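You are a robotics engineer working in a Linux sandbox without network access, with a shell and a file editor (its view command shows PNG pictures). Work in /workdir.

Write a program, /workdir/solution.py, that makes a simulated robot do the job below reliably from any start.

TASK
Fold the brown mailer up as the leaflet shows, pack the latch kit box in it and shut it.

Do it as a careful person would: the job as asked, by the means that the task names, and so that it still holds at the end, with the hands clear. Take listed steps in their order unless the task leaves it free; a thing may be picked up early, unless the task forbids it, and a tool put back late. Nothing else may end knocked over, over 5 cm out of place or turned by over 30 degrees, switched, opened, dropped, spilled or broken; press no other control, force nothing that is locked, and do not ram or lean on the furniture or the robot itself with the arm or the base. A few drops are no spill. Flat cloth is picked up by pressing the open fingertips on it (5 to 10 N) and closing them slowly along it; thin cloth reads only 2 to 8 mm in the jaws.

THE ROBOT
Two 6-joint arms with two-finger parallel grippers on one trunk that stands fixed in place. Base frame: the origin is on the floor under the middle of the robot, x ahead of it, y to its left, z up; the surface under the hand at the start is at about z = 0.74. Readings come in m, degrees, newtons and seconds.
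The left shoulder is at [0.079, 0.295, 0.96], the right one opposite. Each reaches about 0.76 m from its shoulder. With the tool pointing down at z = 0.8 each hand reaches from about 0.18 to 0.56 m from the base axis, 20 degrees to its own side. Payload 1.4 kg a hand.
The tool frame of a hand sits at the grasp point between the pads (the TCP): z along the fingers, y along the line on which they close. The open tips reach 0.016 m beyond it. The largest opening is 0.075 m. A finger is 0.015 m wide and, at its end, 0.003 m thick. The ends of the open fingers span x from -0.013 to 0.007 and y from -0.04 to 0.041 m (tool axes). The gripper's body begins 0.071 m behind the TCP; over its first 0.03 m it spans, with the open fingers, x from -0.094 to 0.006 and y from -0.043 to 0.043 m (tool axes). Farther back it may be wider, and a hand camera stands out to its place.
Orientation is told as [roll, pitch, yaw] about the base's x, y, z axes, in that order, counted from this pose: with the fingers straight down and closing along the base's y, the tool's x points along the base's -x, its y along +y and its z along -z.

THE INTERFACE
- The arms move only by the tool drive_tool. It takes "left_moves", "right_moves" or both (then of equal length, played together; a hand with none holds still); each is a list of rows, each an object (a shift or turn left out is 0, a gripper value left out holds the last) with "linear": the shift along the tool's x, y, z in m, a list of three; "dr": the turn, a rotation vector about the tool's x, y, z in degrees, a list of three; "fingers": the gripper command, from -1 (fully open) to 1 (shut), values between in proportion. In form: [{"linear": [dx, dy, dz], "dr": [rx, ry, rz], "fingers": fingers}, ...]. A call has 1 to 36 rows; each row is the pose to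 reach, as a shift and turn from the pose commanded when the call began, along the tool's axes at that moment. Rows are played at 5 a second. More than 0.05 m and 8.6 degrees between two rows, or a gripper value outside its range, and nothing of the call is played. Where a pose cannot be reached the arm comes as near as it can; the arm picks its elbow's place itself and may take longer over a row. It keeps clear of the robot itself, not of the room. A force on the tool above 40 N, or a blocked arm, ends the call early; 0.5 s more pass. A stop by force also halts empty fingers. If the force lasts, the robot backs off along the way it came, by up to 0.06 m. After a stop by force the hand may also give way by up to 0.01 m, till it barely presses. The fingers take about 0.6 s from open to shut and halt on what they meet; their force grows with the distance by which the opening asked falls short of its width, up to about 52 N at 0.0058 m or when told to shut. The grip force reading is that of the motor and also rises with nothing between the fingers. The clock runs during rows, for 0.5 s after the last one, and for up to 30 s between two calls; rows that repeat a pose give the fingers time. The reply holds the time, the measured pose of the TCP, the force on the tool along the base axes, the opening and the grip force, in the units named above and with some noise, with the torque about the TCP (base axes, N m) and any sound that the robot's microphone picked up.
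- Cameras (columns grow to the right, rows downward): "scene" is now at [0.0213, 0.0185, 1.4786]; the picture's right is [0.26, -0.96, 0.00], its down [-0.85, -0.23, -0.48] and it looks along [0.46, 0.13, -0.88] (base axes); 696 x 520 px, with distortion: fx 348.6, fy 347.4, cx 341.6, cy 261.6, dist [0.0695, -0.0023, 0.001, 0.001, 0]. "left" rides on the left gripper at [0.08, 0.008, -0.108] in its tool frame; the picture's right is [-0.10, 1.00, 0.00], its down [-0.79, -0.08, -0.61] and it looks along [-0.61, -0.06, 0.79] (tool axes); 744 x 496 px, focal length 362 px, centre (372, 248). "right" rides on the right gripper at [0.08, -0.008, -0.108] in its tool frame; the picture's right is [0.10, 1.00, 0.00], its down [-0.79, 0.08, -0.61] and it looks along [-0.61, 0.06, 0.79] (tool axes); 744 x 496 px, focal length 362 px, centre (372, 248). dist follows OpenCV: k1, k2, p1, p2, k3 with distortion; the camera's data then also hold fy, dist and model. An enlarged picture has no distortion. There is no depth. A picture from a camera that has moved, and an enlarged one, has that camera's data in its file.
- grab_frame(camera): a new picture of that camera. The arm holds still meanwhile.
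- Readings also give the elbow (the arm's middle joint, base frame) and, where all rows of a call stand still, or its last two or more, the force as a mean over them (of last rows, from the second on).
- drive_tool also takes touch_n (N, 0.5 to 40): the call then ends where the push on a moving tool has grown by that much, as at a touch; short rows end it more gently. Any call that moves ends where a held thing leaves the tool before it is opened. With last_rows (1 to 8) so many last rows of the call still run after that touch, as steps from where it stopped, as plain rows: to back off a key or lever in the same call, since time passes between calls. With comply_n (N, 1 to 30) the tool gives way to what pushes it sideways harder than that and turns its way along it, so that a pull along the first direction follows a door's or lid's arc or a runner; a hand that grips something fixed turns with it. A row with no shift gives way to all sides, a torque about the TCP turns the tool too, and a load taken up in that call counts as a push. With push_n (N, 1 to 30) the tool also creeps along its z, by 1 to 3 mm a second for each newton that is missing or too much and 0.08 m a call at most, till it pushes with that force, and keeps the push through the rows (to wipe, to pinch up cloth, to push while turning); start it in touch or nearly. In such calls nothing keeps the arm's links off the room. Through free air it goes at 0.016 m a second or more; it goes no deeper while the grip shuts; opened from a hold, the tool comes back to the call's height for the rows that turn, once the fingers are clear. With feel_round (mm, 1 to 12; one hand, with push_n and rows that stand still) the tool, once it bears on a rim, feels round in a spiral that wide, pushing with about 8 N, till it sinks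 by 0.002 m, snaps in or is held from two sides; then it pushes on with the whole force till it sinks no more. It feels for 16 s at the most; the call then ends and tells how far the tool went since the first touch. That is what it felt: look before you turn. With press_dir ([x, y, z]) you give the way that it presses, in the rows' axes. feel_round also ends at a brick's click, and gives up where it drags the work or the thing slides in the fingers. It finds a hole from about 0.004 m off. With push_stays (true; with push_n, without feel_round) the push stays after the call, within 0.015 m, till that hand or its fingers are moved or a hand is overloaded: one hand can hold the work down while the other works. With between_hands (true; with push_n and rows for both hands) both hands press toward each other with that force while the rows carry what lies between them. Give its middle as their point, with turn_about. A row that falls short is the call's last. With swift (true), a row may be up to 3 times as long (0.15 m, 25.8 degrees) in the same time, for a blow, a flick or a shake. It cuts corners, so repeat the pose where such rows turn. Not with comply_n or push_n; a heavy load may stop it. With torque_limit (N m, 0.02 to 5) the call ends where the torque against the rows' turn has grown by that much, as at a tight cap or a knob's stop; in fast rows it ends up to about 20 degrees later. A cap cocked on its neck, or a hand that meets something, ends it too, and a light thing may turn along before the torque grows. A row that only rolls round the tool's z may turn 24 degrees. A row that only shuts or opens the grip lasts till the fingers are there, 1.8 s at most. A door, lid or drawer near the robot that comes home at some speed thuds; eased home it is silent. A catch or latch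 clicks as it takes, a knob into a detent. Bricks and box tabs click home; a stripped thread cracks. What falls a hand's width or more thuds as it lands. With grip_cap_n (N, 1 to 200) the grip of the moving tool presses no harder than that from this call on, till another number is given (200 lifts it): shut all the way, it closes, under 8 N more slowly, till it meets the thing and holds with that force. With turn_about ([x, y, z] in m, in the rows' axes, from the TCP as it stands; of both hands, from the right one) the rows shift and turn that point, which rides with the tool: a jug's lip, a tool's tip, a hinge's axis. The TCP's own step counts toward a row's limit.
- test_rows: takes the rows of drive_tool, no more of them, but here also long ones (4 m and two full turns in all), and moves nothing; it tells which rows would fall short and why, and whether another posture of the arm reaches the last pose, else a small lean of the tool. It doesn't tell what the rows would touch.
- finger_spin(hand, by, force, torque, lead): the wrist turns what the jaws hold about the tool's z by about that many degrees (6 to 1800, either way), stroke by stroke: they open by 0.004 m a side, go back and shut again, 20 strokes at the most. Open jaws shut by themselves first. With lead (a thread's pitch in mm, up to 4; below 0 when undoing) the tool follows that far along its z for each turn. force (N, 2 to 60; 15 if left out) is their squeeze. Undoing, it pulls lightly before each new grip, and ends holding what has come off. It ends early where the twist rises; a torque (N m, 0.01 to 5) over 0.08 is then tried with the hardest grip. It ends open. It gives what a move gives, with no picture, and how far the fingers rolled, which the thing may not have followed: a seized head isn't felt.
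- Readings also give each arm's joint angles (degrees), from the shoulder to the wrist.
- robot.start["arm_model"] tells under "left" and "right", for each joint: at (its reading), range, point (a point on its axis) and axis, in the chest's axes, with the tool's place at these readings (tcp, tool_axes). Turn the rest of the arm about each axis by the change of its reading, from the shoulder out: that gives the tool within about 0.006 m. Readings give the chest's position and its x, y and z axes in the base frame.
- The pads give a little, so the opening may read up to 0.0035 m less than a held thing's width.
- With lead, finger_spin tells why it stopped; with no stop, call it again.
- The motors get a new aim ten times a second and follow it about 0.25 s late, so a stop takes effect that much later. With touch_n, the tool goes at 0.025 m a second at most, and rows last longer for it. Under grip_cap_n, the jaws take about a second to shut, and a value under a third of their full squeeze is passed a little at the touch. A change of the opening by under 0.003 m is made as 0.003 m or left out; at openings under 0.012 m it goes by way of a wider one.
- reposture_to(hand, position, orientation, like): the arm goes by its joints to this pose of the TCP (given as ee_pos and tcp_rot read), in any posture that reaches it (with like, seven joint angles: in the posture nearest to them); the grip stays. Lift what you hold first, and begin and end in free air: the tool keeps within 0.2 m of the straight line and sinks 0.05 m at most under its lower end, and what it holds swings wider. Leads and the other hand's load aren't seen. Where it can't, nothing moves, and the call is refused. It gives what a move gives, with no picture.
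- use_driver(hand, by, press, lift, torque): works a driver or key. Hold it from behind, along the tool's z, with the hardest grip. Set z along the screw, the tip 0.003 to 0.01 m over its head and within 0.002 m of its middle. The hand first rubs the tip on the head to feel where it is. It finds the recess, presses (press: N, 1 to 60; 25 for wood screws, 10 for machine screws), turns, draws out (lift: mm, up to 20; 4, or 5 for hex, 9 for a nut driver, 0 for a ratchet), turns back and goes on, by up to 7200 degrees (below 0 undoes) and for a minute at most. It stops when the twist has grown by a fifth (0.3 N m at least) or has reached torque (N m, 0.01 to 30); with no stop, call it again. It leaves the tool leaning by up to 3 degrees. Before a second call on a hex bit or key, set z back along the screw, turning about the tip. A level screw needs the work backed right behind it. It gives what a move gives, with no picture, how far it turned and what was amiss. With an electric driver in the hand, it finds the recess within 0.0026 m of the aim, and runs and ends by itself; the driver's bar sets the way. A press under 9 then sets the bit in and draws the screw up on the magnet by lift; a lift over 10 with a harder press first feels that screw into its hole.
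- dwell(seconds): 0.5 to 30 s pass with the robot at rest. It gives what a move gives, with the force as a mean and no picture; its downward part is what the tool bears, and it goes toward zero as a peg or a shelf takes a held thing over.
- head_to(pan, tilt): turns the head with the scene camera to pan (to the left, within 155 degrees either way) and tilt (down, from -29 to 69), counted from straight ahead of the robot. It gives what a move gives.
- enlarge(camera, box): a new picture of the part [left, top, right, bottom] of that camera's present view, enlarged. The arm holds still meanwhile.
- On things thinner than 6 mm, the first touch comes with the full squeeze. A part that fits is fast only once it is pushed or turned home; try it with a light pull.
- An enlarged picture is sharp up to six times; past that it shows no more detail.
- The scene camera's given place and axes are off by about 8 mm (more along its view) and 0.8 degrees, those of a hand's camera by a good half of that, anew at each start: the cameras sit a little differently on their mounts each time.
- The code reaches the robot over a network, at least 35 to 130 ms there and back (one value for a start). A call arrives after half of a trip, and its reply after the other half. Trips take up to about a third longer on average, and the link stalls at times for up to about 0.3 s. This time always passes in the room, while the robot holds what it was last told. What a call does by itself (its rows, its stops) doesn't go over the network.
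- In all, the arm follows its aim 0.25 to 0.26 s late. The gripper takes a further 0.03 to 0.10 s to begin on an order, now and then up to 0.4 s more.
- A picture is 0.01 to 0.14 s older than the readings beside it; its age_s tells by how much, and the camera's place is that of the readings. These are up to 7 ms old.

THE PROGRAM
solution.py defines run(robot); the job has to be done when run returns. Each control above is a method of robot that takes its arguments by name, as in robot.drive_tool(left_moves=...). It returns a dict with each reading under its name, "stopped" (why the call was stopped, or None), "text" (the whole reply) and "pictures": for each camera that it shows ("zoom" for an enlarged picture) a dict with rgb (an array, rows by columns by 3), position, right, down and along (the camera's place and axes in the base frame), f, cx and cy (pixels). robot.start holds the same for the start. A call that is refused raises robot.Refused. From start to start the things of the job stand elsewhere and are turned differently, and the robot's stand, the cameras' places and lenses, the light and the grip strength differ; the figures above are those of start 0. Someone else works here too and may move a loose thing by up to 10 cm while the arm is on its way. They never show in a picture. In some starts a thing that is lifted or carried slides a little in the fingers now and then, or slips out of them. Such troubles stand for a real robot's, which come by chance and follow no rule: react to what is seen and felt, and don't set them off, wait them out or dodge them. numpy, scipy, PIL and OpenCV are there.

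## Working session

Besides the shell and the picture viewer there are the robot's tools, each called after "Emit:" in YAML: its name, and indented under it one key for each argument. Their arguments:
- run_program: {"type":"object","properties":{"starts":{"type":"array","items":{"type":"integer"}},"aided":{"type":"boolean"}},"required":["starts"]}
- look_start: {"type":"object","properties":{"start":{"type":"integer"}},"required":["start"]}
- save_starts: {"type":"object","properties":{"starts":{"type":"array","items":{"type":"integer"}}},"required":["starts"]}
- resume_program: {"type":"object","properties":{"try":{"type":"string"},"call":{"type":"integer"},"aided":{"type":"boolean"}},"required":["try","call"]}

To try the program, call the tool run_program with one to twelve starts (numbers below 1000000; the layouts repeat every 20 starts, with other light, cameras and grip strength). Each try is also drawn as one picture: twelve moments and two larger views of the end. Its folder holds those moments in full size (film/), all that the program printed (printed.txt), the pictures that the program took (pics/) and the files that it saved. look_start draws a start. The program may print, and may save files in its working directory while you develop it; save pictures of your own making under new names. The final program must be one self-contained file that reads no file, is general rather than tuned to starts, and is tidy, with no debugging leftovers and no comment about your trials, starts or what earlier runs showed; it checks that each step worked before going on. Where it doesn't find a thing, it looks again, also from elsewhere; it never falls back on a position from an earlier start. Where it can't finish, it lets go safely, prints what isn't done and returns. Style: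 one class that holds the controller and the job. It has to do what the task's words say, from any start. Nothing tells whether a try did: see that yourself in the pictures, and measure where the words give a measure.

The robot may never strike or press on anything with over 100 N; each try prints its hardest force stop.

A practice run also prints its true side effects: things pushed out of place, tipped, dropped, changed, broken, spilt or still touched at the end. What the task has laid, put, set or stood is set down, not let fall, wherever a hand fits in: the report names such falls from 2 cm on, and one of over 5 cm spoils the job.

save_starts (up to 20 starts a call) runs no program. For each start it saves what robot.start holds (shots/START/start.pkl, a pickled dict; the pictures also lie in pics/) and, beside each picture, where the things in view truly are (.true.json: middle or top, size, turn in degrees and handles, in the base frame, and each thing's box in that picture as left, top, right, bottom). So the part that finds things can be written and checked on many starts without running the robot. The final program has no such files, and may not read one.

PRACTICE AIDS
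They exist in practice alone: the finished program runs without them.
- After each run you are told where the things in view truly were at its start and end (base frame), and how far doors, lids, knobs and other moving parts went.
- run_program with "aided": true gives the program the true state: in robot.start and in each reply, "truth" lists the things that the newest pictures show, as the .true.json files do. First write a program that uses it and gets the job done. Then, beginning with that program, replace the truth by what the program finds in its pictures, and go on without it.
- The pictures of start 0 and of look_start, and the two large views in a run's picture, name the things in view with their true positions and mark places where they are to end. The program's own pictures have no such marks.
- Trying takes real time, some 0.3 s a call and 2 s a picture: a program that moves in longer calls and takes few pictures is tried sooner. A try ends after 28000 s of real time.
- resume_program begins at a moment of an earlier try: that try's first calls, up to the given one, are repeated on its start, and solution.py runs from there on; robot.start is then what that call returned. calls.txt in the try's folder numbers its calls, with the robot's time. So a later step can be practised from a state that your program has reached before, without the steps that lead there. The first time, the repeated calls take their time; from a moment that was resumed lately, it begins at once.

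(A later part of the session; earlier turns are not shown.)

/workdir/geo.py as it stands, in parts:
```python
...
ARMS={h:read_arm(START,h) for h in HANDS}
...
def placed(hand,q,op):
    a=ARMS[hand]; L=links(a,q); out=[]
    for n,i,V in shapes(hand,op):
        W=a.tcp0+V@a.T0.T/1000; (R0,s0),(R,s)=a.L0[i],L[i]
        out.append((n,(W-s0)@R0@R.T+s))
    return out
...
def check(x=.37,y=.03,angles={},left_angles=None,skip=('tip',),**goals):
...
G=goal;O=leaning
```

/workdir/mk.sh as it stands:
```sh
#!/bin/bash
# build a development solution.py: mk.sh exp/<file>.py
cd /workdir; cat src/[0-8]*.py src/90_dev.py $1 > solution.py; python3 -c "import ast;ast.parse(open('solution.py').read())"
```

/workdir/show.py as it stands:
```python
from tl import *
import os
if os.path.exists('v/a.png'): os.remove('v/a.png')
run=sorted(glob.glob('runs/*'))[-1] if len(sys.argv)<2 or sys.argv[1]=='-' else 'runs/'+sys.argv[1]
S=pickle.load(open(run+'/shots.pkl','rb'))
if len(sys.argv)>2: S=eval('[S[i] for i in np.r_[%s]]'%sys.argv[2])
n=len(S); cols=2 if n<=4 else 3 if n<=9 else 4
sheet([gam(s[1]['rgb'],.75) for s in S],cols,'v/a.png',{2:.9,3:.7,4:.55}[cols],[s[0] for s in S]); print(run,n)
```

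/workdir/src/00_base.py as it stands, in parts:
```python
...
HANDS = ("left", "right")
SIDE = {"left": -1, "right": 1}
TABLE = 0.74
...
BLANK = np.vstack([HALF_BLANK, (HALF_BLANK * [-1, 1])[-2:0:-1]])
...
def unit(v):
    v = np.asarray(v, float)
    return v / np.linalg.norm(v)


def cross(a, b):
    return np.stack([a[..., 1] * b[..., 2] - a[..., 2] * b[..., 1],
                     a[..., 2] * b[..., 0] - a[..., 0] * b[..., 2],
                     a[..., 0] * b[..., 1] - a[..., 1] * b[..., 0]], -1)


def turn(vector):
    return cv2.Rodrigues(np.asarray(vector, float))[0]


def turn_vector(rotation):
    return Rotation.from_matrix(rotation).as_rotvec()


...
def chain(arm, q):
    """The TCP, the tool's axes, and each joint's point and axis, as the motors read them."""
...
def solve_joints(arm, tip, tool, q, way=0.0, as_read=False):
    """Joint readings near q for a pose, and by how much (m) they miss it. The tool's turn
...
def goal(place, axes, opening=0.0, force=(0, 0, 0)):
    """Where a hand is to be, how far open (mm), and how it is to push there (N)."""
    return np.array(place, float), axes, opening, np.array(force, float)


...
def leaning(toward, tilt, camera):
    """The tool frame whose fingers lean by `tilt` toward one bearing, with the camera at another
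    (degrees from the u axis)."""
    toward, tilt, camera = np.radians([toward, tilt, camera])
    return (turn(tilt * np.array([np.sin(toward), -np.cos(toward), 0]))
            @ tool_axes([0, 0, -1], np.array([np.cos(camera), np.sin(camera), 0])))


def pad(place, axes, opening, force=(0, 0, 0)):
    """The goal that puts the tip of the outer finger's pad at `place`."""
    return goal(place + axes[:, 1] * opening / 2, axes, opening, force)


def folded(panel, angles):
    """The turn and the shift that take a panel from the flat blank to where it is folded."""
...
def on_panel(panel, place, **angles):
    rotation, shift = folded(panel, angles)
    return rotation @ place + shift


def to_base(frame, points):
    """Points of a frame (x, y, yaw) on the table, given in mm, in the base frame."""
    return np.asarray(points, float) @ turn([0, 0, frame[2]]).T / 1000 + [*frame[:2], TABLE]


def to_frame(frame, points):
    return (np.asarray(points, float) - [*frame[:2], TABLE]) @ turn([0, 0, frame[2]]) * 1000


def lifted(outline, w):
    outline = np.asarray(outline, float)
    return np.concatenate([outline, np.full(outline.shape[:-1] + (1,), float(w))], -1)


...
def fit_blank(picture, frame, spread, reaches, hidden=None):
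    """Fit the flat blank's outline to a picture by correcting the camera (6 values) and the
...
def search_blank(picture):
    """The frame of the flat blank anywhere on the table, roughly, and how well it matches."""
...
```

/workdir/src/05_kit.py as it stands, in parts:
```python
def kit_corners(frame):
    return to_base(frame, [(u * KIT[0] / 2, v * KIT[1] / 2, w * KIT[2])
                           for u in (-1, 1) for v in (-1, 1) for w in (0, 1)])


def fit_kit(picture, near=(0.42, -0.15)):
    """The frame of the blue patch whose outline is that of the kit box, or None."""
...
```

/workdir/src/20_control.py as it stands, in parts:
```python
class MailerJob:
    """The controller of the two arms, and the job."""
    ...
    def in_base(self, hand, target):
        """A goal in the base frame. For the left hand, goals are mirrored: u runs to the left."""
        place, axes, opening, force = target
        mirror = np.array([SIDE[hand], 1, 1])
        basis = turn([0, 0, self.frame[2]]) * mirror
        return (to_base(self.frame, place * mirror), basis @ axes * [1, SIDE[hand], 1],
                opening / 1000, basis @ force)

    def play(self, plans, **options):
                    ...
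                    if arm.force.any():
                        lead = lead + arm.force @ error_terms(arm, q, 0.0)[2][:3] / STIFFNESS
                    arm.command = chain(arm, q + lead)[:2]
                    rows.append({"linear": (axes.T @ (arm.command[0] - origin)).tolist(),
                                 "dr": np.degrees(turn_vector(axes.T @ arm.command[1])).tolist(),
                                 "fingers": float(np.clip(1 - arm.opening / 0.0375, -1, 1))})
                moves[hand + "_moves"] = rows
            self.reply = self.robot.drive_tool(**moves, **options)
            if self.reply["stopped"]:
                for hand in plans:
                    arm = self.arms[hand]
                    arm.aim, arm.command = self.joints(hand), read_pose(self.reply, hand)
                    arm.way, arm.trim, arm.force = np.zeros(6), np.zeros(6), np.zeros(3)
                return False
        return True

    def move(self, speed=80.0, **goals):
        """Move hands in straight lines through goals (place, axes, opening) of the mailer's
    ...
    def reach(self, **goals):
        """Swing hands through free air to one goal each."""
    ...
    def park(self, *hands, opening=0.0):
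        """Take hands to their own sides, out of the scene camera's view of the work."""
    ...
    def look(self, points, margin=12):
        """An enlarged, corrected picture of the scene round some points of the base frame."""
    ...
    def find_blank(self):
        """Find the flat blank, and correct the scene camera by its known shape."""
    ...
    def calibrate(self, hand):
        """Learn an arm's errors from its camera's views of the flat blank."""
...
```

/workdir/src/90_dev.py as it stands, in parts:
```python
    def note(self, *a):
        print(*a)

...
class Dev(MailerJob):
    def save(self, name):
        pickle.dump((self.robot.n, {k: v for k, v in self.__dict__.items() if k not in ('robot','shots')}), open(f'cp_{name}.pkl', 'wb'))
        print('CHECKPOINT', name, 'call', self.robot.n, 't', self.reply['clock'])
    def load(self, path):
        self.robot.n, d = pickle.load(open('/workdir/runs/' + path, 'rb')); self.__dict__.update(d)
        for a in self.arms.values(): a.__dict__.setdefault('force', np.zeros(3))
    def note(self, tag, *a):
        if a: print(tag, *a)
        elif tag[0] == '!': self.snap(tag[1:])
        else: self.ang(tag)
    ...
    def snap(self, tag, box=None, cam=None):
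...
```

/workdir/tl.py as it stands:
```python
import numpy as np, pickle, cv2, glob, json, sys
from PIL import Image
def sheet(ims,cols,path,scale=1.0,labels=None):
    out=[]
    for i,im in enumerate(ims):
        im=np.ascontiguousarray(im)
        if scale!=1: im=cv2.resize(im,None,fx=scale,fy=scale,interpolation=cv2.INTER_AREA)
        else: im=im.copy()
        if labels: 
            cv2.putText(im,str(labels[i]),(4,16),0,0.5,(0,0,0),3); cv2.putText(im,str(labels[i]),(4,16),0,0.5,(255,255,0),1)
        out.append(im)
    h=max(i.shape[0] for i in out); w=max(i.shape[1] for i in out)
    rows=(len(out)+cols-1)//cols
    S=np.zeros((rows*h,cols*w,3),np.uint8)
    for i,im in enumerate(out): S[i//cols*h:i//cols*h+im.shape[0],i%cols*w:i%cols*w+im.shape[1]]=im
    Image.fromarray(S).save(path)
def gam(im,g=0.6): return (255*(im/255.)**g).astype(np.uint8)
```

Emit:
resume_program:
  try: "020_start12"
  call: 70
  aided: true

```text
start 12: the program ran to its end; ended at 148 s after 28 calls; force stops 0; side effects: none; picture: runs/021_start12/film.png
truly, at the start (base frame, m): brown mailer middle [0.387, 0.031, 0.741], turned -98.0 degrees; latch kit box middle [0.384, -0.291, 0.754], turned -95.0 degrees; brown mailer inside top [0.391, 0.03, 0.743], turned -98.0 degrees; brown mailer left front ear middle [0.316, 0.159, 0.741], turned to -0.0 degrees (shut 90.0, open 0.0); brown mailer front wall middle [0.298, 0.044, 0.741], turned to 0.0 degrees (shut 90.0, open 0.0); brown mailer left outer wall middle [0.405, 0.154, 0.741], turned to -0.0 degrees (shut 90.0, open 0.0); brown mailer left wall top middle [0.411, 0.189, 0.741], turned to 0.0 degrees (shut 90.0, open 0.0); brown mailer left inner wall middle [0.416, 0.223, 0.741], turned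 to 0.0 degrees (shut 90.0, open 0.0); brown mailer left back ear middle [0.492, 0.132, 0.741], turned to 0.0 degrees (shut 90.0, open 0.0); brown mailer back wall middle [0.477, 0.017, 0.741], turned to -0.0 degrees (shut 90.0, open 0.0); brown mailer right front ear middle [0.282, -0.071, 0.741], turned to -0.0 degrees (shut 90.0, open 0.0); brown mailer right outer wall middle [0.369, -0.093, 0.741], turned to -0.0 degrees (shut 90.0, open 0.0); brown mailer right wall top middle [0.363, -0.127, 0.741], turned to 0.0 degrees (shut 90.0, open 0.0); brown mailer right back ear middle [0.458, -0.097, 0.741], turned to 0.0 degrees (shut 90.0, open 0.0); brown mailer left lid wing middle [0.581, 0.108, 0.741], turned to 0.0 degrees (shut 90.0, open 0.0); brown mailer lid middle [0.564, 0.004, 0.741], turned to -0.0 degrees (shut 90.0, open 0.0)
truly, at the end (base frame, m): brown mailer middle [0.356, 0.069, 0.741], turned -98.0 degrees; latch kit box middle [0.544, -0.211, 0.754], turned -119.0 degrees; brown mailer inside top [0.36, 0.069, 0.743], turned -98.0 degrees; brown mailer left wall top middle [0.379, 0.227, 0.742], turned to -0.1 degrees (shut 90.0, open 0.0); brown mailer left inner wall middle [0.383, 0.261, 0.742], turned to 0.0 degrees (shut 90.0, open 0.0); brown mailer left outer wall middle [0.374, 0.193, 0.742], turned to 0.1 degrees (shut 90.0, open 0.0); brown mailer right inner wall middle [0.329, -0.123, 0.742], turned to 0.1 degrees (shut 90.0, open 0.0); brown mailer right wall top middle [0.334, -0.089, 0.742], turned to -0.1 degrees (shut 90.0, open 0.0); brown mailer left front ear middle [0.284, 0.197, 0.742], turned to 0.0 degrees (shut 90.0, open 0.0); brown mailer right outer wall middle [0.339, -0.055, 0.742], turned to 0.0 degrees (shut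 90.0, open 0.0); brown mailer right back ear middle [0.428, -0.058, 0.742], turned to 0.1 degrees (shut 90.0, open 0.0); brown mailer left back ear middle [0.461, 0.172, 0.742], turned to 0.0 degrees (shut 90.0, open 0.0); brown mailer right lid wing middle [0.52, -0.06, 0.742], turned to 0.1 degrees (shut 90.0, open 0.0); brown mailer right front ear middle [0.251, -0.033, 0.742], turned to 0.1 degrees (shut 90.0, open 0.0); brown mailer front wall middle [0.267, 0.082, 0.742], turned to 0.1 degrees (shut 90.0, open 0.0); brown mailer back wall middle [0.446, 0.056, 0.741], turned to 0.0 degrees (shut 90.0, open 0.0)
truly, parts that move: brown mailer left front ear turns from 90 (shut) to 0 (open) degrees: -0 at the start, -0 to -0 on the way, 0 at the end; brown mailer front wall turns from 90 (shut) to 0 (open) degrees: 0 at the start, 0 to 0.1 on the way, 0.1 at the end; brown mailer left outer wall turns from 90 (shut) to 0 (open) degrees: -0 at the start, -0 to 0.1 on the way, 0.1 at the end; brown mailer left wall top turns from 90 (shut) to 0 (open) degrees: 0 at the start, -0.1 to 0.5 on the way, -0.1 at the end; brown mailer left inner wall turns from 90 (shut) to 0 (open) degrees: 0 at the start, 0 to 0.2 on the way, 0 at the end; brown mailer left back ear turns from 90 (shut) to 0 (open) degrees: 0 at the start, 0 to 0 on the way, 0 at the end; brown mailer back wall turns from 90 (shut) to 0 (open) degrees: -0 at the start, -0 to -0 on the way, 0 at the end; brown mailer right front ear turns from 90 (shut) to 0 (open) degrees: -0 at the start, -0 to 0.1 on the way, 0.1 at the end
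[pressed]  | 93 69 1 y19 t0 | l:40 48 3 F(1 -1 10) r:230 137 2 F(2 1 12)
[dragged] tL=0.5 tR=0.5 | 23 19 1 y8 t0 | l:124 25 3 F(-3 1 7) r:161 50 2 F(5 4 12)
[U140 F8 op0] tL=0.5 tR=0.5 | 17 14 2 y7 t0 | l:138 21 59 F(1 1 -1) r:141 24 58 F(0 -1 -0)
[pressed]  | -99 -4 2 y-18 t0 | l:265 75 4 F(-0 -2 7) r:98 -44 3 F(-0 -0 6)
[dragged]  | -35 -2 2 y-7 t0 | l:200 32 4 F(2 2 3) r:183 9 3 F(-1 -1 2)
[U190 F4 op0]  | -32 -3 2 y-6 t0 | l:193 20 60 F(1 -1 -1) r:186 17 60 F(-1 -0 -0)
[pressed]  | 77 43 2 y19 t0 | l:55 21 3 F(-0 -1 13) r:213 112 2 F(1 -0 10)
[dragged]  | 31 14 1 y7 t0 | l:114 22 3 F(-5 2 7) r:160 39 4 F(2 3 9)
[U140 F8 op70]  | 21 11 2 y6 t0 | l:138 21 60 F(0 0 -1) r:141 23 58 F(-1 1 -1)
[pressed]  | -96 -9 2 y-19 t0 | l:261 73 3 F(0 0 13) r:101 -54 2 F(-0 -0 12)
[dragged]  | -44 -5 2 y-9 t0 | l:210 40 3 F(5 3 7) r:176 -8 2 F(-2 -3 9)
[U190 F10 op0]  | -39 -4 1 y-8 t0 | l:193 20 60 F(-0 -1 -1) r:186 18 60 F(-0 -0 -2)
```

```bash
cd /workdir && cat > src/30_prepare.py <<'E'
    # ---- Making room ----

    def find_kit(self):
        """The kit box's frame, from a wide picture and a close one."""
        area = [(x, y, TABLE) for x in (0.2, 0.75) for y in (-0.5, 0.4)]
        frame = fit_kit(self.look(np.array(area)))
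        if frame is not None:
            frame = fit_kit(self.look(kit_corners(frame), 25), frame[:2])
        if frame is not None:
            frame[2] = (frame[2] + 4.1) % np.pi - 4.1
        return frame

    def over_kit(self, frame, height, opening):
        """The right hand's goal above a kit box at `frame`, its jaws across the short side."""
        place = to_frame(self.frame, to_base(frame, (0, 0, height)))
        axes = leaning(0, 0, np.degrees(frame[2] - self.frame[2]))
        return goal(place + axes[:, 0] * 7, axes, opening)

    def clear_kit(self):
        kit, spot = self.find_kit(), np.array([0.55, -0.23, -2.1])
        self.reach(right=self.over_kit(kit, 100, 75))
        self.move(right=[self.over_kit(kit, 8, 75)])
        self.move(right=[self.over_kit(kit, 8, 0)], grip_cap_n=30)
        self.move(right=[self.over_kit(kit, 40, 0), self.over_kit(spot, 40, 0),
                         self.over_kit(spot, 14, 0)])
        self.move(20, right=[self.over_kit(spot, 8, 0)])
        self.move(right=[self.over_kit(spot, 8, 75), self.over_kit(spot, 100, 75)], grip_cap_n=200)

    def drag(self, target):
        """Slide the flat blank toward a frame under two fingertips, which slip a little."""
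        start, self.frame = self.frame, target
        axes = leaning(180, 25, 0)

        def spot(hand, share, w, press=0.0, pull=0.0):
            ends = [to_frame(target, to_base(start + k * (target - start), (135 * SIDE[hand], 20, w)))
                    * [SIDE[hand], 1, 1] for k in (share, share + 0.1)]
            return goal(ends[0], axes, 0, pull * unit(ends[1] - ends[0]) - [0, 0, press])

        self.move(150, **{hand: [spot(hand, 0, 12)] for hand in HANDS})
        self.move(30, **{hand: [spot(hand, 0, 3), spot(hand, 0, 3, 6)] for hand in HANDS})
        self.move(60, **{hand: [spot(hand, k, 3, 6, 2.5) for k in (0.1, 0.4, 0.8, 1.15)]
                         + [spot(hand, 1.15, 3), spot(hand, 1.15, 60)] for hand in HANDS})

    def square_up(self):
        target = np.array([0.36, 0.03, -np.pi / 2])
        self.reach(**{hand: goal((135, 20, 90), leaning(180, 25, 0)) for hand in HANDS})
        for _ in range(6):
            off = self.frame - target
            self.note("off", off * [1000, 1000, 57.3])
            if abs(off[0]) < 0.006 and abs(off[1]) < 0.015 and abs(off[2]) < 0.045:
                break
            self.drag(target)
            picture = self.look(to_base(target, lifted(BLANK, 0)), 30)
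            fit = fit_blank(picture, search_blank(picture)[0], [1e-6] * 6 + [0.05, 0.05, 0.2],
                            (24, 16, 8, 4, 3))
            self.frame = fit.frame

E
cat > exp/prep.py <<'E'
def experiment(j):
    j.park(*HANDS, opening=75)
    j.find_blank()
    for h in HANDS:
        j.calibrate(h); j.park(h)
    j.clear_kit(); j.square_up()
    j.park(*HANDS, opening=75)
    j.find_blank(); print(j.frame*[1000,1000,57.3])
    for h in HANDS:
        j.calibrate(h); j.park(h)
    j.save('sq')
    j.snap('flat')
E
./mk.sh exp/prep.py
```

```text
(no output)
```

Emit:
run_program:
  starts: [0]
  aided: true

```text
start 0: the program ran to its end; ended at 157 s after 112 calls; force stops 0; side effects: none; picture: runs/022_start0/film.png
truly, at the start (base frame, m): brown mailer middle [0.375, 0.164, 0.741], turned -127.0 degrees; latch kit box middle [0.454, -0.119, 0.754], turned -2.0 degrees; brown mailer inside top [0.379, 0.162, 0.743], turned -127.0 degrees; brown mailer front wall middle [0.303, 0.218, 0.741], turned to 0.0 degrees (shut 90.0, open 0.0); brown mailer left front ear middle [0.373, 0.311, 0.741], turned to -0.0 degrees (shut 90.0, open 0.0); brown mailer left outer wall middle [0.45, 0.264, 0.741], turned to -0.0 degrees (shut 90.0, open 0.0); brown mailer right front ear middle [0.234, 0.124, 0.741], turned to -0.0 degrees (shut 90.0, open 0.0); brown mailer right outer wall middle [0.301, 0.064, 0.741], turned to -0.0 degrees (shut 90.0, open 0.0); brown mailer back wall middle [0.448, 0.11, 0.741], turned to -0.0 degrees (shut 90.0, open 0.0); brown mailer left wall top middle [0.471, 0.292, 0.741], turned to 0.0 degrees (shut 90.0, open 0.0); brown mailer left back ear middle [0.516, 0.204, 0.741], turned to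 0.0 degrees (shut 90.0, open 0.0); brown mailer right wall top middle [0.28, 0.036, 0.741], turned to 0.0 degrees (shut 90.0, open 0.0); brown mailer left inner wall middle [0.491, 0.32, 0.741], turned to 0.0 degrees (shut 90.0, open 0.0); brown mailer right back ear middle [0.378, 0.018, 0.741], turned to 0.0 degrees (shut 90.0, open 0.0); brown mailer right inner wall middle [0.259, 0.008, 0.741], turned to 0.0 degrees (shut 90.0, open 0.0); brown mailer lid middle [0.519, 0.057, 0.741], turned to -0.0 degrees (shut 90.0, open 0.0)
truly, at the end (base frame, m): brown mailer middle [0.363, 0.03, 0.742], turned -92.0 degrees; latch kit box middle [0.551, -0.234, 0.754], turned 60.0 degrees; brown mailer inside top [0.367, 0.03, 0.743], turned -92.0 degrees; brown mailer left inner wall middle [0.369, 0.224, 0.742], turned to -0.0 degrees (shut 90.0, open 0.0); brown mailer left wall top middle [0.368, 0.19, 0.742], turned to 0.4 degrees (shut 90.0, open 0.0); brown mailer left front ear middle [0.278, 0.149, 0.742], turned to 0.0 degrees (shut 90.0, open 0.0); brown mailer right inner wall middle [0.358, -0.164, 0.742], turned to -0.0 degrees (shut 90.0, open 0.0); brown mailer left outer wall middle [0.367, 0.155, 0.742], turned to 0.0 degrees (shut 90.0, open 0.0); brown mailer right wall top middle [0.359, -0.13, 0.742], turned to 0.4 degrees (shut 90.0, open 0.0); ice chest middle [0.517, -0.73, 0.828], turned -90.0 degrees; brown mailer left back ear middle [0.456, 0.143, 0.742], turned to 0.1 degrees (shut 90.0, open 0.0); brown mailer right front ear middle [0.271, -0.084, 0.742], turned to 0.0 degrees (shut 90.0, open 0.0); brown mailer right outer wall middle [0.36, -0.095, 0.742], turned to -0.0 degrees (shut 90.0, open 0.0)
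truly, parts that move: brown mailer front wall turns from 90 (shut) to 0 (open) degrees: 0 at the start, 0 to 0 on the way, 0 at the end; brown mailer left front ear turns from 90 (shut) to 0 (open) degrees: -0 at the start, -0 to -0 on the way, 0 at the end; brown mailer left outer wall turns from 90 (shut) to 0 (open) degrees: -0 at the start, -0 to -0 on the way, 0 at the end; brown mailer right front ear turns from 90 (shut) to 0 (open) degrees: -0 at the start, -0 to -0 on the way, 0 at the end; brown mailer right outer wall turns from 90 (shut) to 0 (open) degrees: -0 at the start, -0 to -0 on the way, -0 at the end; brown mailer back wall turns from 90 (shut) to 0 (open) degrees: -0 at the start, -0 to -0 on the way, -0 at the end; brown mailer left wall top turns from 90 (shut) to 0 (open) degrees: 0 at the start, 0 to 0.4 on the way, 0.4 at the end; brown mailer left back ear turns from 90 (shut) to 0 (open) degrees: 0 at the start, 0 to 0.1 on the way, 0.1 at the end
calibration left [0.8 0.4 0.4 0.6 0.3 0.7 1.8] [ 3.4 -3.1 24.3]
calibration right [0.9 0.4 1.3 0.5 1.  0.5 0.7] [ 6.6 -2.2 13.1]
off [ 10.2 136.4 -36.8]
off [-3.3  4.6 -2.7]
off [-1.6  2.4 -1.8]
[361.7  36.2 -91.9]
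calibration left [0.1 0.6 0.3 0.5 0.4 0.2 0.5] [ 2.2 -3.6 25.2]
calibration right [0.9 1.  1.2 1.5 0.4 0.7 0.3] [ 6.3 -2.1 12.7]
CHECKPOINT sq call 111 t 156.9
[flat]  | 6 1 2 y-0 t0 |
```

```bash
cd /workdir
cat > o.py <<'E'
from geo import *
for th,b,e,op in ((0,5,35,40),(20,22,29,40),(45,40,17,40),(70,48,5,50),(90,50,-5,70),(115,50,-5,70),(140,50,-5,70)):
    R=folded('front',{'front':min(th,90)})[0]@O(180-b,90-e,270-b)
    g=pad(on_panel('front',(82,-105,0),front=th),R,op)
    print(th,check(.36,angles={'front':th,'front_ear':10},right=g,left=G((30,30,3),O(180,45,0)),skip=('tip','finger')))
print('back')
for th in (0,15,35):
    R=turn([np.radians(th*.6),0,0])@O(170,55,260)
    print(th,check(.36,angles={'back':th},right=pad(on_panel('back',(85,100,0),back=th),R,40),left=G((70,-15,3),O(180,45,0)),skip=('tip','finger')))
for to,ti in ((180,55),(160,55),(150,60),(140,60)):
  for th in (12,30,60,90):
    print(to,ti,th,check(.36,angles={'back':th},right=G(on_panel('back',(118,175,-4),back=th),O(to,ti,to-180)),left=G((70,-15,3),O(180,45,0)),skip=('tip',)))
E
python3 o.py
```

```text
Traceback (most recent call last):
  File "/workdir/o.py", line 1, in <module>
    from geo import *
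  File "/workdir/geo.py", line 4, in <module>
    for f in sorted(glob.glob('src/[0-8]*.py')): exec(open(f).read())
                                                 ~~~~^^^^^^^^^^^^^^^^
  File "<string>", line 3
    def find_kit(self):
IndentationError: unexpected indent
```

```bash
cd /workdir && sed -i "s|^for f in sorted(glob.glob('src/\[0-8\]\*.py')): exec(open(f).read())|exec(''.join(open(f).read() for f in sorted(glob.glob('src/[0-8]*.py'))))|" geo.py && python3 o.py
```

```text
0 r [ 25  37 148 -41  44  45] z 34:body rob 26:camera/plate card 29:body/Rfront_ear | l [ 24  36 118   2  50 -58] z 25:camera rob 60:- card 60:- | hands 131:body/finger
20 r [ 22  37 152 -48  46  71] z 20:body rob 9:camera/plate card 30:body/Rfront_ear | l [ 24  36 118   2  50 -58] z 25:camera rob 60:- card 60:- | hands 129:finger/tip
45 r [ 23  32 156 -47  54  98] z 25:body rob 44:camera/plate card 37:body/Rfront_ear | l [ 24  36 118   2  50 -58] z 25:camera rob 60:- card 60:- | hands 120:finger/tip
70 r [ 22  26 150 -26  56 111] z 42:body rob 60:- card 45:body/Rfront_ear | l [ 24  36 118   2  50 -58] z 25:camera rob 60:- card 60:- | hands 109:finger/tip
90 r [ 19  27 140  -8  54 116] MISS1 z 52:body rob 60:- card 49:body/Rfront_ear | l [ 24  36 118   2  50 -58] z 25:camera rob 60:- card 50:body/Lfront_ear | hands 109:finger/tip
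115 r [ 18  30 136  -7  54 116] z 48:body rob 60:- card 52:body/Rfront_ear | l [ 24  36 118   2  50 -58] z 25:camera rob 60:- card 26:body/Rfront | hands 109:tip/tip
140 r [ 17  35 132  -7  54 116] z 37:body rob 60:- card 54:body/Rfront_ear | l [ 24  36 118   2  50 -58] z 25:camera rob 60:- card 26:body/Rfront | hands 106:tip/tip
back
0 r [13 54 97 -2 41 37] z 37:body rob 60:- card 60:- | l [ 21  28 133  -2  48 -62] z 24:camera rob 60:- card 60:- | hands 150:-
15 r [ 14  49 107 -14  43  36] z 45:body rob 60:- card 40:body/Rback_ear | l [ 21  28 133  -2  48 -62] z 24:camera rob 60:- card 60:- | hands 150:-
35 r [ 15  43 118 -31  46  34] z 52:camera rob 60:- card 38:body/Rback_ear | l [ 21  28 133  -2  48 -62] z 24:camera rob 60:- card 60:- | hands 149:finger/tip
180 55 12 r [ 11  57  74  32  36 -71] z 20:camera rob 60:- card 13:finger/Rwing | l [ 21  28 133  -2  48 -62] z 24:camera rob 60:- card 60:- | hands 150:-
180 55 30 r [ 11  51  78  34  36 -71] z 54:camera rob 60:- card 6:finger/Rwing | l [ 21  28 133  -2  48 -62] z 24:camera rob 60:- card 60:- | hands 150:-
180 55 60 r [ 12  38  91  33  37 -69] z 98:camera rob 60:- card 0:finger/Rwing | l [ 21  28 133  -2  48 -62] z 24:camera rob 60:- card 55:body/Lback_ear | hands 150:-
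180 55 90 r [ 14  25 108  27  37 -66] z 115:camera rob 60:- card 0:finger/Rwing | l [ 21  28 133  -2  48 -62] z 24:camera rob 60:- card 3:l4/Lwing | hands 150:-
160 55 12 r [ 13  47  99  -5  46 -41] z 19:camera rob 60:- card 14:finger/Rwing | l [ 21  28 133  -2  48 -62] z 24:camera rob 60:- card 60:- | hands 150:-
160 55 30 r [ 13  41 102  -2  47 -41] z 53:camera rob 60:- card 10:finger/Rwing | l [ 21  28 133  -2  48 -62] z 24:camera rob 60:- card 60:- | hands 150:-
160 55 60 r [ 15  28 112   0  47 -40] z 97:camera rob 60:- card 1:finger/Rwing | l [ 21  28 133  -2  48 -62] z 24:camera rob 60:- card 55:body/Lback_ear | hands 150:-
160 55 90 r [ 17  15 125  -3  49 -37] z 114:camera rob 60:- card 0:finger/Rwing | l [ 21  28 133  -2  48 -62] z 24:camera rob 60:- card 3:l4/Lwing | hands 150:-
150 60 12 r [ 14  46 110 -27  51 -28] z 6:camera rob 60:- card 14:finger/Rwing | l [ 21  28 133  -2  48 -62] z 24:camera rob 60:- card 60:- | hands 150:-
150 60 30 r [ 14  38 113 -23  51 -27] z 40:camera rob 60:- card 11:finger/Rwing | l [ 21  28 133  -2  48 -62] z 24:camera rob 60:- card 60:- | hands 150:-
150 60 60 r [ 15  25 123 -20  52 -26] z 84:camera rob 60:- card 4:finger/Rwing | l [ 21  28 133  -2  48 -62] z 24:camera rob 60:- card 55:body/Lback_ear | hands 150:-
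150 60 90 r [ 18  13 136 -22  55 -24] z 101:camera rob 60:- card 0:finger/Rwing | l [ 21  28 133  -2  48 -62] z 24:camera rob 60:- card 3:l4/Lwing | hands 150:-
140 60 12 r [ 16  44 115 -36  61 -19] z 5:camera rob 60:- card 14:finger/Rwing | l [ 21  28 133  -2  48 -62] z 24:camera rob 60:- card 60:- | hands 150:-
140 60 30 r [ 16  36 118 -32  61 -18] z 40:camera rob 60:- card 13:finger/Rwing | l [ 21  28 133  -2  48 -62] z 24:camera rob 60:- card 60:- | hands 150:-
140 60 60 r [ 18  23 128 -28  63 -17] z 84:camera rob 60:- card 6:finger/Rwing | l [ 21  28 133  -2  48 -62] z 24:camera rob 60:- card 55:body/Lback_ear | hands 150:-
140 60 90 r [ 22  11 140 -29  66 -15] z 101:camera rob 60:- card 0:finger/Rwing | l [ 21  28 133  -2  48 -62] z 24:camera rob 60:- card 3:l4/Lwing | hands 150:-
```

```bash
cd /workdir && cat > src/40_fold.py <<'E'
    # ---- Folding ----

    def hold(self, hand, u, v, force):
        """Pin the card to the table with shut fingers."""
        axes = leaning(180, 45, 0)
        self.move(150, **{hand: [goal((u + 30, v, 90), axes), goal((u, v, 12), axes)]})
        self.move(30, **{hand: [goal((u, v, 3.5), axes), goal((u, v, 3.5), axes, 0, (0, 0, -force))]})
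        self.held = (u, v)

    def release(self, hand):
        axes, (u, v) = leaning(180, 45, 0), self.held
        self.move(40, **{hand: [goal((u, v, 3.5), axes), goal((u, v, 15), axes)]})
        self.move(150, **{hand: [goal((u + 40, v, 100), axes)]})

    def prise(self, hand, crease, end, v, angle):
        """Raise the end of a flat flap by the friction of one pad, so that it keeps a gap."""
        def at(a, push):
            outward = np.array([np.cos(np.radians(a)), 0, np.sin(np.radians(a))])
            return pad([crease, v, 1] + (end - crease) * outward, leaning(180, 10 - a / 2, -90), 40,
                       -push * outward + min(a / 15, 1.3) * cross(outward, np.array([0.0, 1, 0])))

        axes = leaning(180, 10, -90)
        self.move(150, **{hand: [pad((end + 16, v, 40), axes, 40), pad((end + 9, v, 8), axes, 40)]})
        self.move(20, **{hand: [pad((end + 9, v, 1), axes, 40, (0, 0, -2)),
                                pad((end, v, 1), axes, 40, (0, 0, -2)),
                                pad((end, v, 1), axes, 40, (-4.5, 0, -2))]
                         + [at(angle * k, 4.5) for k in (0.25, 0.5, 0.75, 1)]})
        self.note("prised")
        self.move(20, **{hand: [at(angle * k, 4.5 * k) for k in (0.75, 0.5, 0.25)]
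                         + [pad((end + 16, v, 8), axes, 40)]})
        self.note("gap")

    def wedge(self, hand, axes, start, end, v):
        """Slide the lower finger along the table, in under a flap."""
        self.move(**{hand: [pad((start + 25, v, 20), axes, 40), pad((start + 15, v, 8), axes, 40)]})
        self.move(25, **{hand: [pad((start + 10, v, 1.5), axes, 40, (0, 0, -1)),
                                pad((start - 10, v, 1.5), axes, 40, (-1, 0, -1)),
                                pad((end, v, 1.5), axes, 40, (-3, 0, -1))]})
        self.note("!wedged")

    def raise_front(self, hand, other):
        def at(angle, push):
            swing, dip, opening = (np.interp(angle, (0, 20, 45, 70, 90), values) for values in
                                   ((5, 22, 40, 47, 47), (35, 29, 17, 5, -5), (40, 40, 40, 50, 70)))
            axes = folded("front", {"front": min(angle, 90)})[0] @ leaning(180 - swing, 90 - dip, 270 - swing)
            return pad(on_panel("front", (80, -105, 0), front=angle), axes, opening,
                       folded("front", {"front": angle})[0] @ [0, 0, push])

        self.reach(**{other: goal((60, 30, 100), leaning(180, 45, 0)),
                      hand: pad((170, -90, 80), leaning(180, 10, -90), 40)})
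        self.hold(other, 30, 30, 20)
        self.prise(hand, 90, 144, -92, 20)
        self.wedge(hand, at(0, 0)[1], 144, 80, -103)
        for a in (20, 45, 90, 140):
            self.move(40, **{hand: [at(b, 3.5) for b in range(10, 141, 5) if a - {20: 20, 45: 25, 90: 45, 140: 50}[a] < b <= a]})
            self.note(f"!front{a}")
        self.reply = self.robot.dwell(seconds=15)
        self.move(60, **{hand: [at(b, 0) for b in range(130, 69, -10)]})
        place, axes, opening, _ = at(70, 0)
        self.move(**{hand: [goal(place + [30, 0, 60], axes, opening)]})
        self.note("!front")

E
cat > exp/e1.py <<'E'
def experiment(j):
    j.load('022_start0/cp_sq.pkl')
    j.raise_front('right','left')
    j.save('front')
E
./mk.sh exp/e1.py
```

```text
(no output)
```

Emit:
resume_program:
  try: "022_start0"
  call: 111
  aided: true

```text
start 0: the program ran to its end; ended at 202 s after 21 calls; force stops 0; side effects: spares mailer is still touched; picture: runs/023_start0/film.png
truly, at the start (base frame, m): brown mailer middle [0.375, 0.164, 0.741], turned -127.0 degrees; latch kit box middle [0.454, -0.119, 0.754], turned -2.0 degrees; brown mailer inside top [0.379, 0.162, 0.743], turned -127.0 degrees; brown mailer front wall middle [0.303, 0.218, 0.741], turned to 0.0 degrees (shut 90.0, open 0.0); brown mailer left front ear middle [0.373, 0.311, 0.741], turned to -0.0 degrees (shut 90.0, open 0.0); brown mailer left outer wall middle [0.45, 0.264, 0.741], turned to -0.0 degrees (shut 90.0, open 0.0); brown mailer right front ear middle [0.234, 0.124, 0.741], turned to -0.0 degrees (shut 90.0, open 0.0); brown mailer right outer wall middle [0.301, 0.064, 0.741], turned to -0.0 degrees (shut 90.0, open 0.0); brown mailer back wall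 middle [0.448, 0.11, 0.741], turned to -0.0 degrees (shut 90.0, open 0.0); brown mailer left wall top middle [0.471, 0.292, 0.741], turned to 0.0 degrees (shut 90.0, open 0.0); brown mailer left back ear middle [0.516, 0.204, 0.741], turned to 0.0 degrees (shut 90.0, open 0.0); brown mailer right wall top middle [0.28, 0.036, 0.741], turned to 0.0 degrees (shut 90.0, open 0.0); brown mailer left inner wall middle [0.491, 0.32, 0.741], turned to 0.0 degrees (shut 90.0, open 0.0); brown mailer right back ear middle [0.378, 0.018, 0.741], turned to 0.0 degrees (shut 90.0, open 0.0); brown mailer right inner wall middle [0.259, 0.008, 0.741], turned to 0.0 degrees (shut 90.0, open 0.0); brown mailer lid middle [0.519, 0.057, 0.741], turned to -0.0 degrees (shut 90.0, open 0.0)
truly, at the end (base frame, m): brown mailer middle [0.363, 0.03, 0.741], turned -92.0 degrees; latch kit box middle [0.551, -0.234, 0.754], turned 60.0 degrees; brown mailer inside top [0.367, 0.03, 0.743], turned -92.0 degrees; brown mailer back wall middle [0.454, 0.027, 0.741], turned to 0.0 degrees (shut 90.0, open 0.0); brown mailer left outer wall middle [0.367, 0.155, 0.741], turned to 0.0 degrees (shut 90.0, open 0.0); brown mailer left back ear middle [0.456, 0.143, 0.742], turned to 0.1 degrees (shut 90.0, open 0.0); brown mailer left wall top middle [0.368, 0.19, 0.742], turned to 0.4 degrees (shut 90.0, open 0.0); brown mailer front wall middle [0.273, 0.032, 0.742], turned to 0.0 degrees (shut 90.0, open 0.0); brown mailer left front ear middle [0.278, 0.149, 0.742], turned to 0.0 degrees (shut 90.0, open 0.0); brown mailer right wall top middle [0.359, -0.13, 0.742], turned to 0.4 degrees (shut 90.0, open 0.0); brown mailer right inner wall middle [0.358, -0.164, 0.742], turned to -0.0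 degrees (shut 90.0, open 0.0); brown mailer right front ear middle [0.271, -0.084, 0.744], turned to 4.5 degrees (shut 90.0, open 0.0); brown mailer right outer wall middle [0.36, -0.095, 0.741], turned to 0.0 degrees (shut 90.0, open 0.0); brown mailer lid middle [0.543, 0.024, 0.742], turned to -0.0 degrees (shut 90.0, open 0.0); brown mailer left inner wall middle [0.369, 0.224, 0.742], turned to -0.0 degrees (shut 90.0, open 0.0); brown mailer left lid wing middle [0.547, 0.13, 0.742], turned to 0.1 degrees (shut 90.0, open 0.0)
truly, parts that move: brown mailer front wall turns from 90 (shut) to 0 (open) degrees: 0 at the start, 0 to 0 on the way, 0 at the end; brown mailer left front ear turns from 90 (shut) to 0 (open) degrees: -0 at the start, -0 to -0 on the way, 0 at the end; brown mailer left outer wall turns from 90 (shut) to 0 (open) degrees: -0 at the start, -0 to -0 on the way, 0 at the end; brown mailer right front ear turns from 90 (shut) to 0 (open) degrees: -0 at the start, -0 to 18.4 on the way, 4.5 at the end; brown mailer right outer wall turns from 90 (shut) to 0 (open) degrees: -0 at the start, -0 to -0 on the way, 0 at the end; brown mailer back wall turns from 90 (shut) to 0 (open) degrees: -0 at the start, -0 to -0 on the way, 0 at the end; brown mailer left wall top turns from 90 (shut) to 0 (open) degrees: 0 at the start, 0 to 0.4 on the way, 0.4 at the end; brown mailer left back ear turns from 90 (shut) to 0 (open) degrees: 0 at the start, 0 to 0.1 on the way, 0.1 at the end
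[prised] eRF=18 | 6 1 1 y-0 t0 | l:35 25 -1 F(1 -0 21) r:120 -88 19 F(5 -1 0)
[gap] eRF=4.5 | 6 1 1 y-0 t0 | l:35 25 -1 F(2 -0 22) r:141 -94 10 F(-1 1 0)
   call 118 right hand out of reach, approached as far as the arm can : row 5 (row 5: the arm would meet the robot's body; short by 0.01 m and 5.0 degrees)
   call 119 right hand out of reach, approached as far as the arm can : row 1 (row 1: the arm would meet the robot's body; short by 0.005 m and 0.0 degrees)
[wedged] eRF=4.5 | 6 1 1 y-0 t0 | l:35 25 -1 F(1 -1 21) r:153 -99 22 F(-0 1 -0)
[front20] eRF=4.5 | 6 1 1 y-0 t0 | l:35 24 -1 F(1 -0 22) r:140 -84 52 F(-1 0 -1)
[front45] eRF=4.5 | 6 1 1 y-0 t0 | l:35 24 -1 F(1 -0 21) r:141 -60 64 F(0 1 -1)
[front90] eRF=4.5 | 6 1 1 y-0 t0 | l:35 24 -1 F(1 -2 21) r:153 -5 64 F(1 -2 0)
[front140] eRF=4.5 | 6 1 1 y-0 t0 | l:35 24 -1 F(1 -1 22) r:168 19 39 F(1 -1 0)
[front] eRF=4.5 | 6 1 1 y-0 t0 | l:35 24 -1 F(-1 -1 22) r:152 -49 124 F(-0 -1 -1)
CHECKPOINT front call 132 t 202.4
```

```bash
cd /workdir && python3 show.py
```

```text
runs/023_start0 6
```

View /workdir/v/a.png

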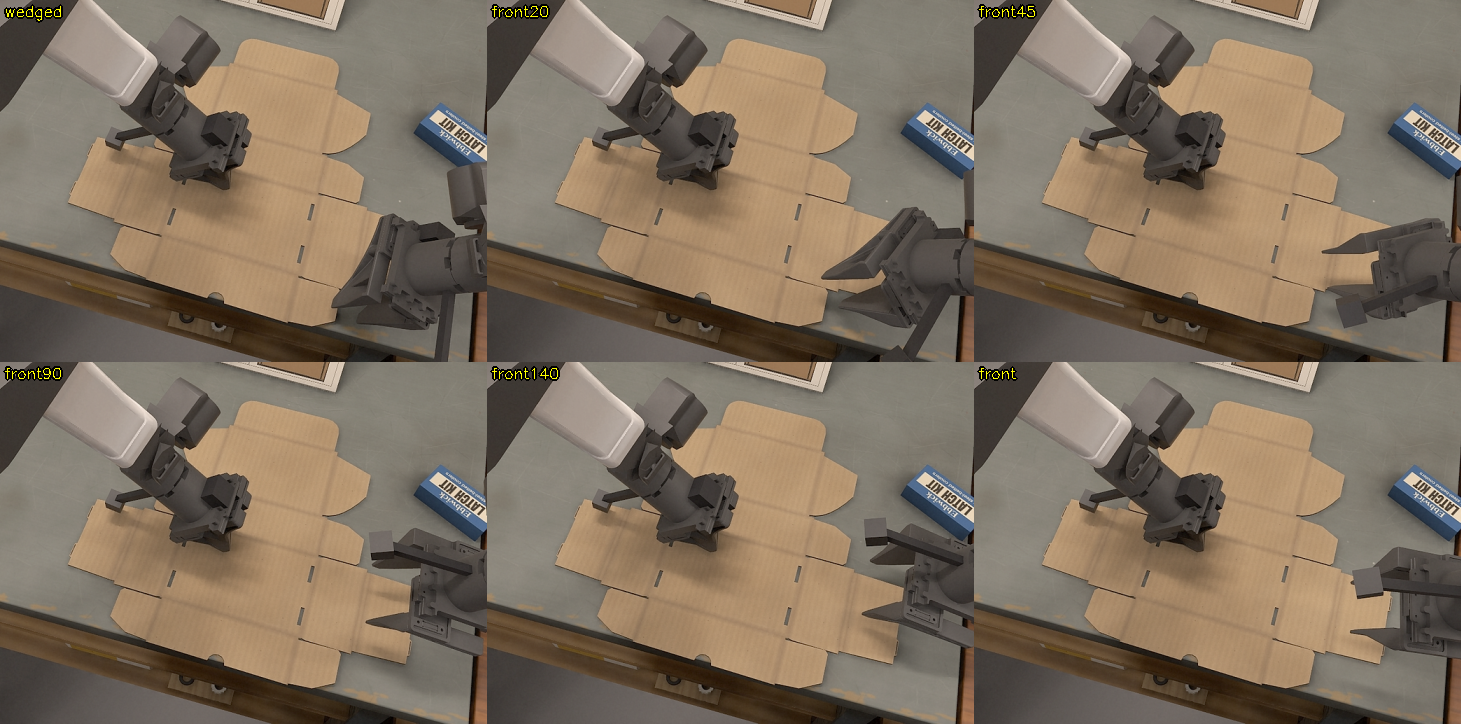

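```bash
cd /workdir && python3 - <<'E'
s=open('src/20_control.py').read()
s=s.replace('''            if self.reply["stopped"]:
                for hand in plans:''','''            if self.reply["stopped"] or "out of reach" in self.reply["text"]:
                for hand in plans:''')
open('src/20_control.py','w').write(s)
E
cat > exp/t1.py <<'E'
import re
def probe(j,hand,goals):
    arm=j.arms[hand]; o,ax=arm.command; rows=[]; q=arm.at
    for g in goals:
        q,m=solve_joints(arm,*j.in_base(hand,g)[:2],q); p,R=chain(arm,q)[:2]
        rows.append({'linear':(ax.T@(p-o)).tolist(),'dr':np.degrees(turn_vector(ax.T@R)).tolist(),'fingers':1-g[2]/37.5})
    return j.robot.r.test_rows(**{hand+'_moves':rows})['text']
def experiment(j):
    j.load('022_start0/cp_sq.pkl')
    j.reach(right=pad((170,-40,80),O(180,45,-90),40))
    first=True
    for u,w,th in ((165,2,0),(80,2,0),(80,16,20),(80,33,45)):
      for dip in (35,20,45):
        out=[]
        for b in (-20,0,20,40):
            R=turn([-np.radians(th),0,0])@O(180-b,90-dip,270-b)
            vs=list(range(-40,-141,-5))
            t=probe(j,'right',[pad((u,v,w),R,40) for v in vs])
            if first: print(t[:600]); first=False
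            m=re.search(r'[Rr]ows? (\d+)',t); out.append((vs[int(m.group(1))-1],'B' if 'body' in t else 'j') if m and 'short' in t else None)
        print(u,th,dip,out)
E
./mk.sh exp/t1.py
```

```text
(no output)
```

Emit:
resume_program:
  try: "022_start0"
  call: 111

```text
start 0: the program ran to its end; ended at 164 s after 49 calls; force stops 0; side effects: none; picture: runs/024_start0/film.png
truly, at the start (base frame, m): brown mailer middle [0.375, 0.164, 0.741], turned -127.0 degrees; latch kit box middle [0.454, -0.119, 0.754], turned -2.0 degrees; brown mailer inside top [0.379, 0.162, 0.743], turned -127.0 degrees; brown mailer front wall middle [0.303, 0.218, 0.741], turned to 0.0 degrees (shut 90.0, open 0.0); brown mailer left front ear middle [0.373, 0.311, 0.741], turned to -0.0 degrees (shut 90.0, open 0.0); brown mailer left outer wall middle [0.45, 0.264, 0.741], turned to -0.0 degrees (shut 90.0, open 0.0); brown mailer right front ear middle [0.234, 0.124, 0.741], turned to -0.0 degrees (shut 90.0, open 0.0); brown mailer right outer wall middle [0.301, 0.064, 0.741], turned to -0.0 degrees (shut 90.0, open 0.0); brown mailer back wall middle [0.448, 0.11, 0.741], turned to -0.0 degrees (shut 90.0, open 0.0); brown mailer left wall top middle [0.471, 0.292, 0.741], turned to 0.0 degrees (shut 90.0, open 0.0); brown mailer left back ear middle [0.516, 0.204, 0.741], turned to 0.0 degrees (shut 90.0, open 0.0); brown mailer right wall top middle [0.28, 0.036, 0.741], turned to 0.0 degrees (shut 90.0, open 0.0); brown mailer left inner wall middle [0.491, 0.32, 0.741], turned to 0.0 degrees (shut 90.0, open 0.0); brown mailer right back ear middle [0.378, 0.018, 0.741], turned to 0.0 degrees (shut 90.0, open 0.0); brown mailer right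 inner wall middle [0.259, 0.008, 0.741], turned to 0.0 degrees (shut 90.0, open 0.0); brown mailer lid middle [0.519, 0.057, 0.741], turned to -0.0 degrees (shut 90.0, open 0.0)
truly, at the end (base frame, m): brown mailer middle [0.363, 0.03, 0.742], turned -92.0 degrees; latch kit box middle [0.551, -0.234, 0.754], turned 60.0 degrees; brown mailer inside top [0.367, 0.03, 0.743], turned -92.0 degrees; brown mailer right wall top middle [0.359, -0.13, 0.742], turned to 0.4 degrees (shut 90.0, open 0.0); brown mailer right inner wall middle [0.358, -0.164, 0.742], turned to -0.0 degrees (shut 90.0, open 0.0); brown mailer right outer wall middle [0.36, -0.095, 0.742], turned to -0.0 degrees (shut 90.0, open 0.0); brown mailer right front ear middle [0.271, -0.084, 0.742], turned to 0.0 degrees (shut 90.0, open 0.0); brown mailer right back ear middle [0.449, -0.089, 0.742], turned to 0.1 degrees (shut 90.0, open 0.0); brown mailer front wall middle [0.273, 0.032, 0.742], turned to 0.0 degrees (shut 90.0, open 0.0); brown mailer back wall middle [0.454, 0.027, 0.742], turned to -0.0 degrees (shut 90.0, open 0.0); brown mailer right lid wing middle [0.54, -0.081, 0.742], turned to 0.1 degrees (shut 90.0, open 0.0); brown mailer lid middle [0.543, 0.025, 0.741], turned to 0.0 degrees (shut 90.0, open 0.0); brown mailer left front ear middle [0.278, 0.149, 0.742], turned to 0.0 degrees (shut 90.0, open 0.0); brown mailer left outer wall middle [0.367, 0.155, 0.742], turned to 0.0 degrees (shut 90.0, open 0.0); brown mailer left back ear middle [0.456, 0.143, 0.742], turned to 0.1 degrees (shut 90.0, open 0.0); brown mailer left inner wall middle [0.369, 0.224, 0.742], turned to -0.0 degrees (shut 90.0, open 0.0)
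truly, parts that move: brown mailer front wall turns from 90 (shut) to 0 (open) degrees: 0 at the start, 0 to 0 on the way, 0 at the end; brown mailer left front ear turns from 90 (shut) to 0 (open) degrees: -0 at the start, -0 to -0 on the way, 0 at the end; brown mailer left outer wall turns from 90 (shut) to 0 (open) degrees: -0 at the start, -0 to -0 on the way, 0 at the end; brown mailer right front ear turns from 90 (shut) to 0 (open) degrees: -0 at the start, -0 to -0 on the way, 0 at the end; brown mailer right outer wall turns from 90 (shut) to 0 (open) degrees: -0 at the start, -0 to -0 on the way, -0 at the end; brown mailer back wall turns from 90 (shut) to 0 (open) degrees: -0 at the start, -0 to -0 on the way, -0 at the end; brown mailer left wall top turns from 90 (shut) to 0 (open) degrees: 0 at the start, 0 to 0.4 on the way, 0.4 at the end; brown mailer left back ear turns from 90 (shut) to 0 (open) degrees: 0 at the start, 0 to 0.1 on the way, 0.1 at the end
right hand would fall short: row 19, 20, 21 (row 19: the arm would meet the robot's body; short by 0.005 m and 0.0 degrees; no clear posture reaches the last pose from here; it does with the tool turned by [-12.0, 3.0, 8.0] degrees about the base axes)
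165 0 35 [(-130, 'B'), (-90, 'B'), (-65, 'B'), (-45, 'B')]
165 0 20 [(-135, 'B'), (-90, 'B'), (-55, 'B'), (-40, 'B')]
165 0 45 [(-125, 'B'), (-95, 'B'), (-70, 'B'), (-55, 'B')]
80 0 35 [(-135, 'B'), (-95, 'B'), (-65, 'B'), (-45, 'B')]
80 0 20 [(-140, 'B'), (-90, 'B'), (-60, 'B'), (-45, 'B')]
80 0 45 [(-125, 'B'), (-95, 'B'), (-70, 'B'), (-60, 'B')]
80 20 35 [None, (-135, 'B'), None, None]
80 20 20 [None, (-115, 'B'), (-80, 'B'), (-75, 'B')]
80 20 45 [None, None, None, None]
80 45 35 [None, None, None, None]
80 45 20 [None, None, None, None]
80 45 45 [None, None, None, None]
```

```bash
cd /workdir && cat > o.py <<'E'
from geo import *
j=MailerJob.__new__(MailerJob); j.frame=np.array([.3617,.0362,np.radians(-91.9)])
D={(165,2,0,35):[-130,-90,-65,-45],(165,2,0,20):[-135,-90,-55,-40],(165,2,0,45):[-125,-95,-70,-55],(80,16,20,35):[None,-135,None,None],(80,16,20,20):[None,-115,-80,-75],(80,16,20,45):[None]*4}
for (u,w,th,dip),vs in D.items():
  for b,v in zip((-20,0,20,40),vs):
    R=turn([-np.radians(th),0,0])@O(180-b,90-dip,270-b); g=pad((u,v or -140,w),R,40)
    a=ARMS['right']; q,m=solve_joints(a,*j.in_base('right',g)[:2],a.at); P=dict(placed('right',q,40))
    print(th,dip,b,v,*['%s x%.0f y%.0f z%.0f-%.0f'%(n,P[n][:,0].min()*1e3,P[n][:,1].mean()*1e3,P[n][:,2].min()*1e3,P[n][:,2].max()*1e3) for n in('camera','motor')],sep=' | ')
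E
python3 o.py
```

```text
0 | 35 | -20 | -130 | camera x168 y-242 z810-848 | motor x273 y-202 z804-875
0 | 35 | 0 | -90 | camera x175 y-222 z809-847 | motor x285 y-226 z804-875
0 | 35 | 20 | -65 | camera x166 y-190 z809-847 | motor x270 y-236 z804-875
0 | 35 | 40 | -45 | camera x167 y-149 z810-848 | motor x250 y-233 z803-875
0 | 20 | -20 | -135 | camera x169 y-260 z783-817 | motor x275 y-222 z776-845
0 | 20 | 0 | -90 | camera x174 y-241 z782-816 | motor x285 y-247 z775-845
0 | 20 | 20 | -55 | camera x169 y-208 z782-816 | motor x272 y-257 z776-845
0 | 20 | 40 | -40 | camera x169 y-172 z797-833 | motor x256 y-249 z788-859
0 | 45 | -20 | -125 | camera x168 y-227 z825-864 | motor x273 y-185 z820-890
0 | 45 | 0 | -95 | camera x170 y-206 z825-864 | motor x281 y-207 z820-890
0 | 45 | 20 | -70 | camera x167 y-174 z825-864 | motor x272 y-219 z820-890
0 | 45 | 40 | -55 | camera x168 y-137 z826-864 | motor x251 y-219 z820-890
20 | 35 | -20 | None | camera x191 y-157 z830-874 | motor x292 y-117 z785-857
20 | 35 | 0 | -135 | camera x161 y-136 z842-887 | motor x271 y-139 z795-867
20 | 35 | 20 | None | camera x128 y-103 z852-897 | motor x230 y-148 z807-879
20 | 35 | 40 | None | camera x110 y-61 z859-903 | motor x192 y-145 z821-892
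20 | 20 | -20 | None | camera x186 y-175 z802-842 | motor x290 y-136 z757-825
20 | 20 | 0 | -115 | camera x171 y-156 z816-858 | motor x282 y-160 z769-839
20 | 20 | 20 | -80 | camera x171 y-122 z828-871 | motor x272 y-170 z783-855
20 | 20 | 40 | -75 | camera x154 y-77 z836-880 | motor x233 y-163 z798-871
20 | 45 | -20 | None | camera x192 y-142 z847-892 | motor x292 y-100 z802-875
20 | 45 | 0 | None | camera x161 y-120 z857-903 | motor x271 y-121 z811-882
20 | 45 | 20 | None | camera x140 y-88 z865-911 | motor x244 y-132 z822-891
20 | 45 | 40 | None | camera x127 y-49 z871-915 | motor x210 y-131 z834-901
```

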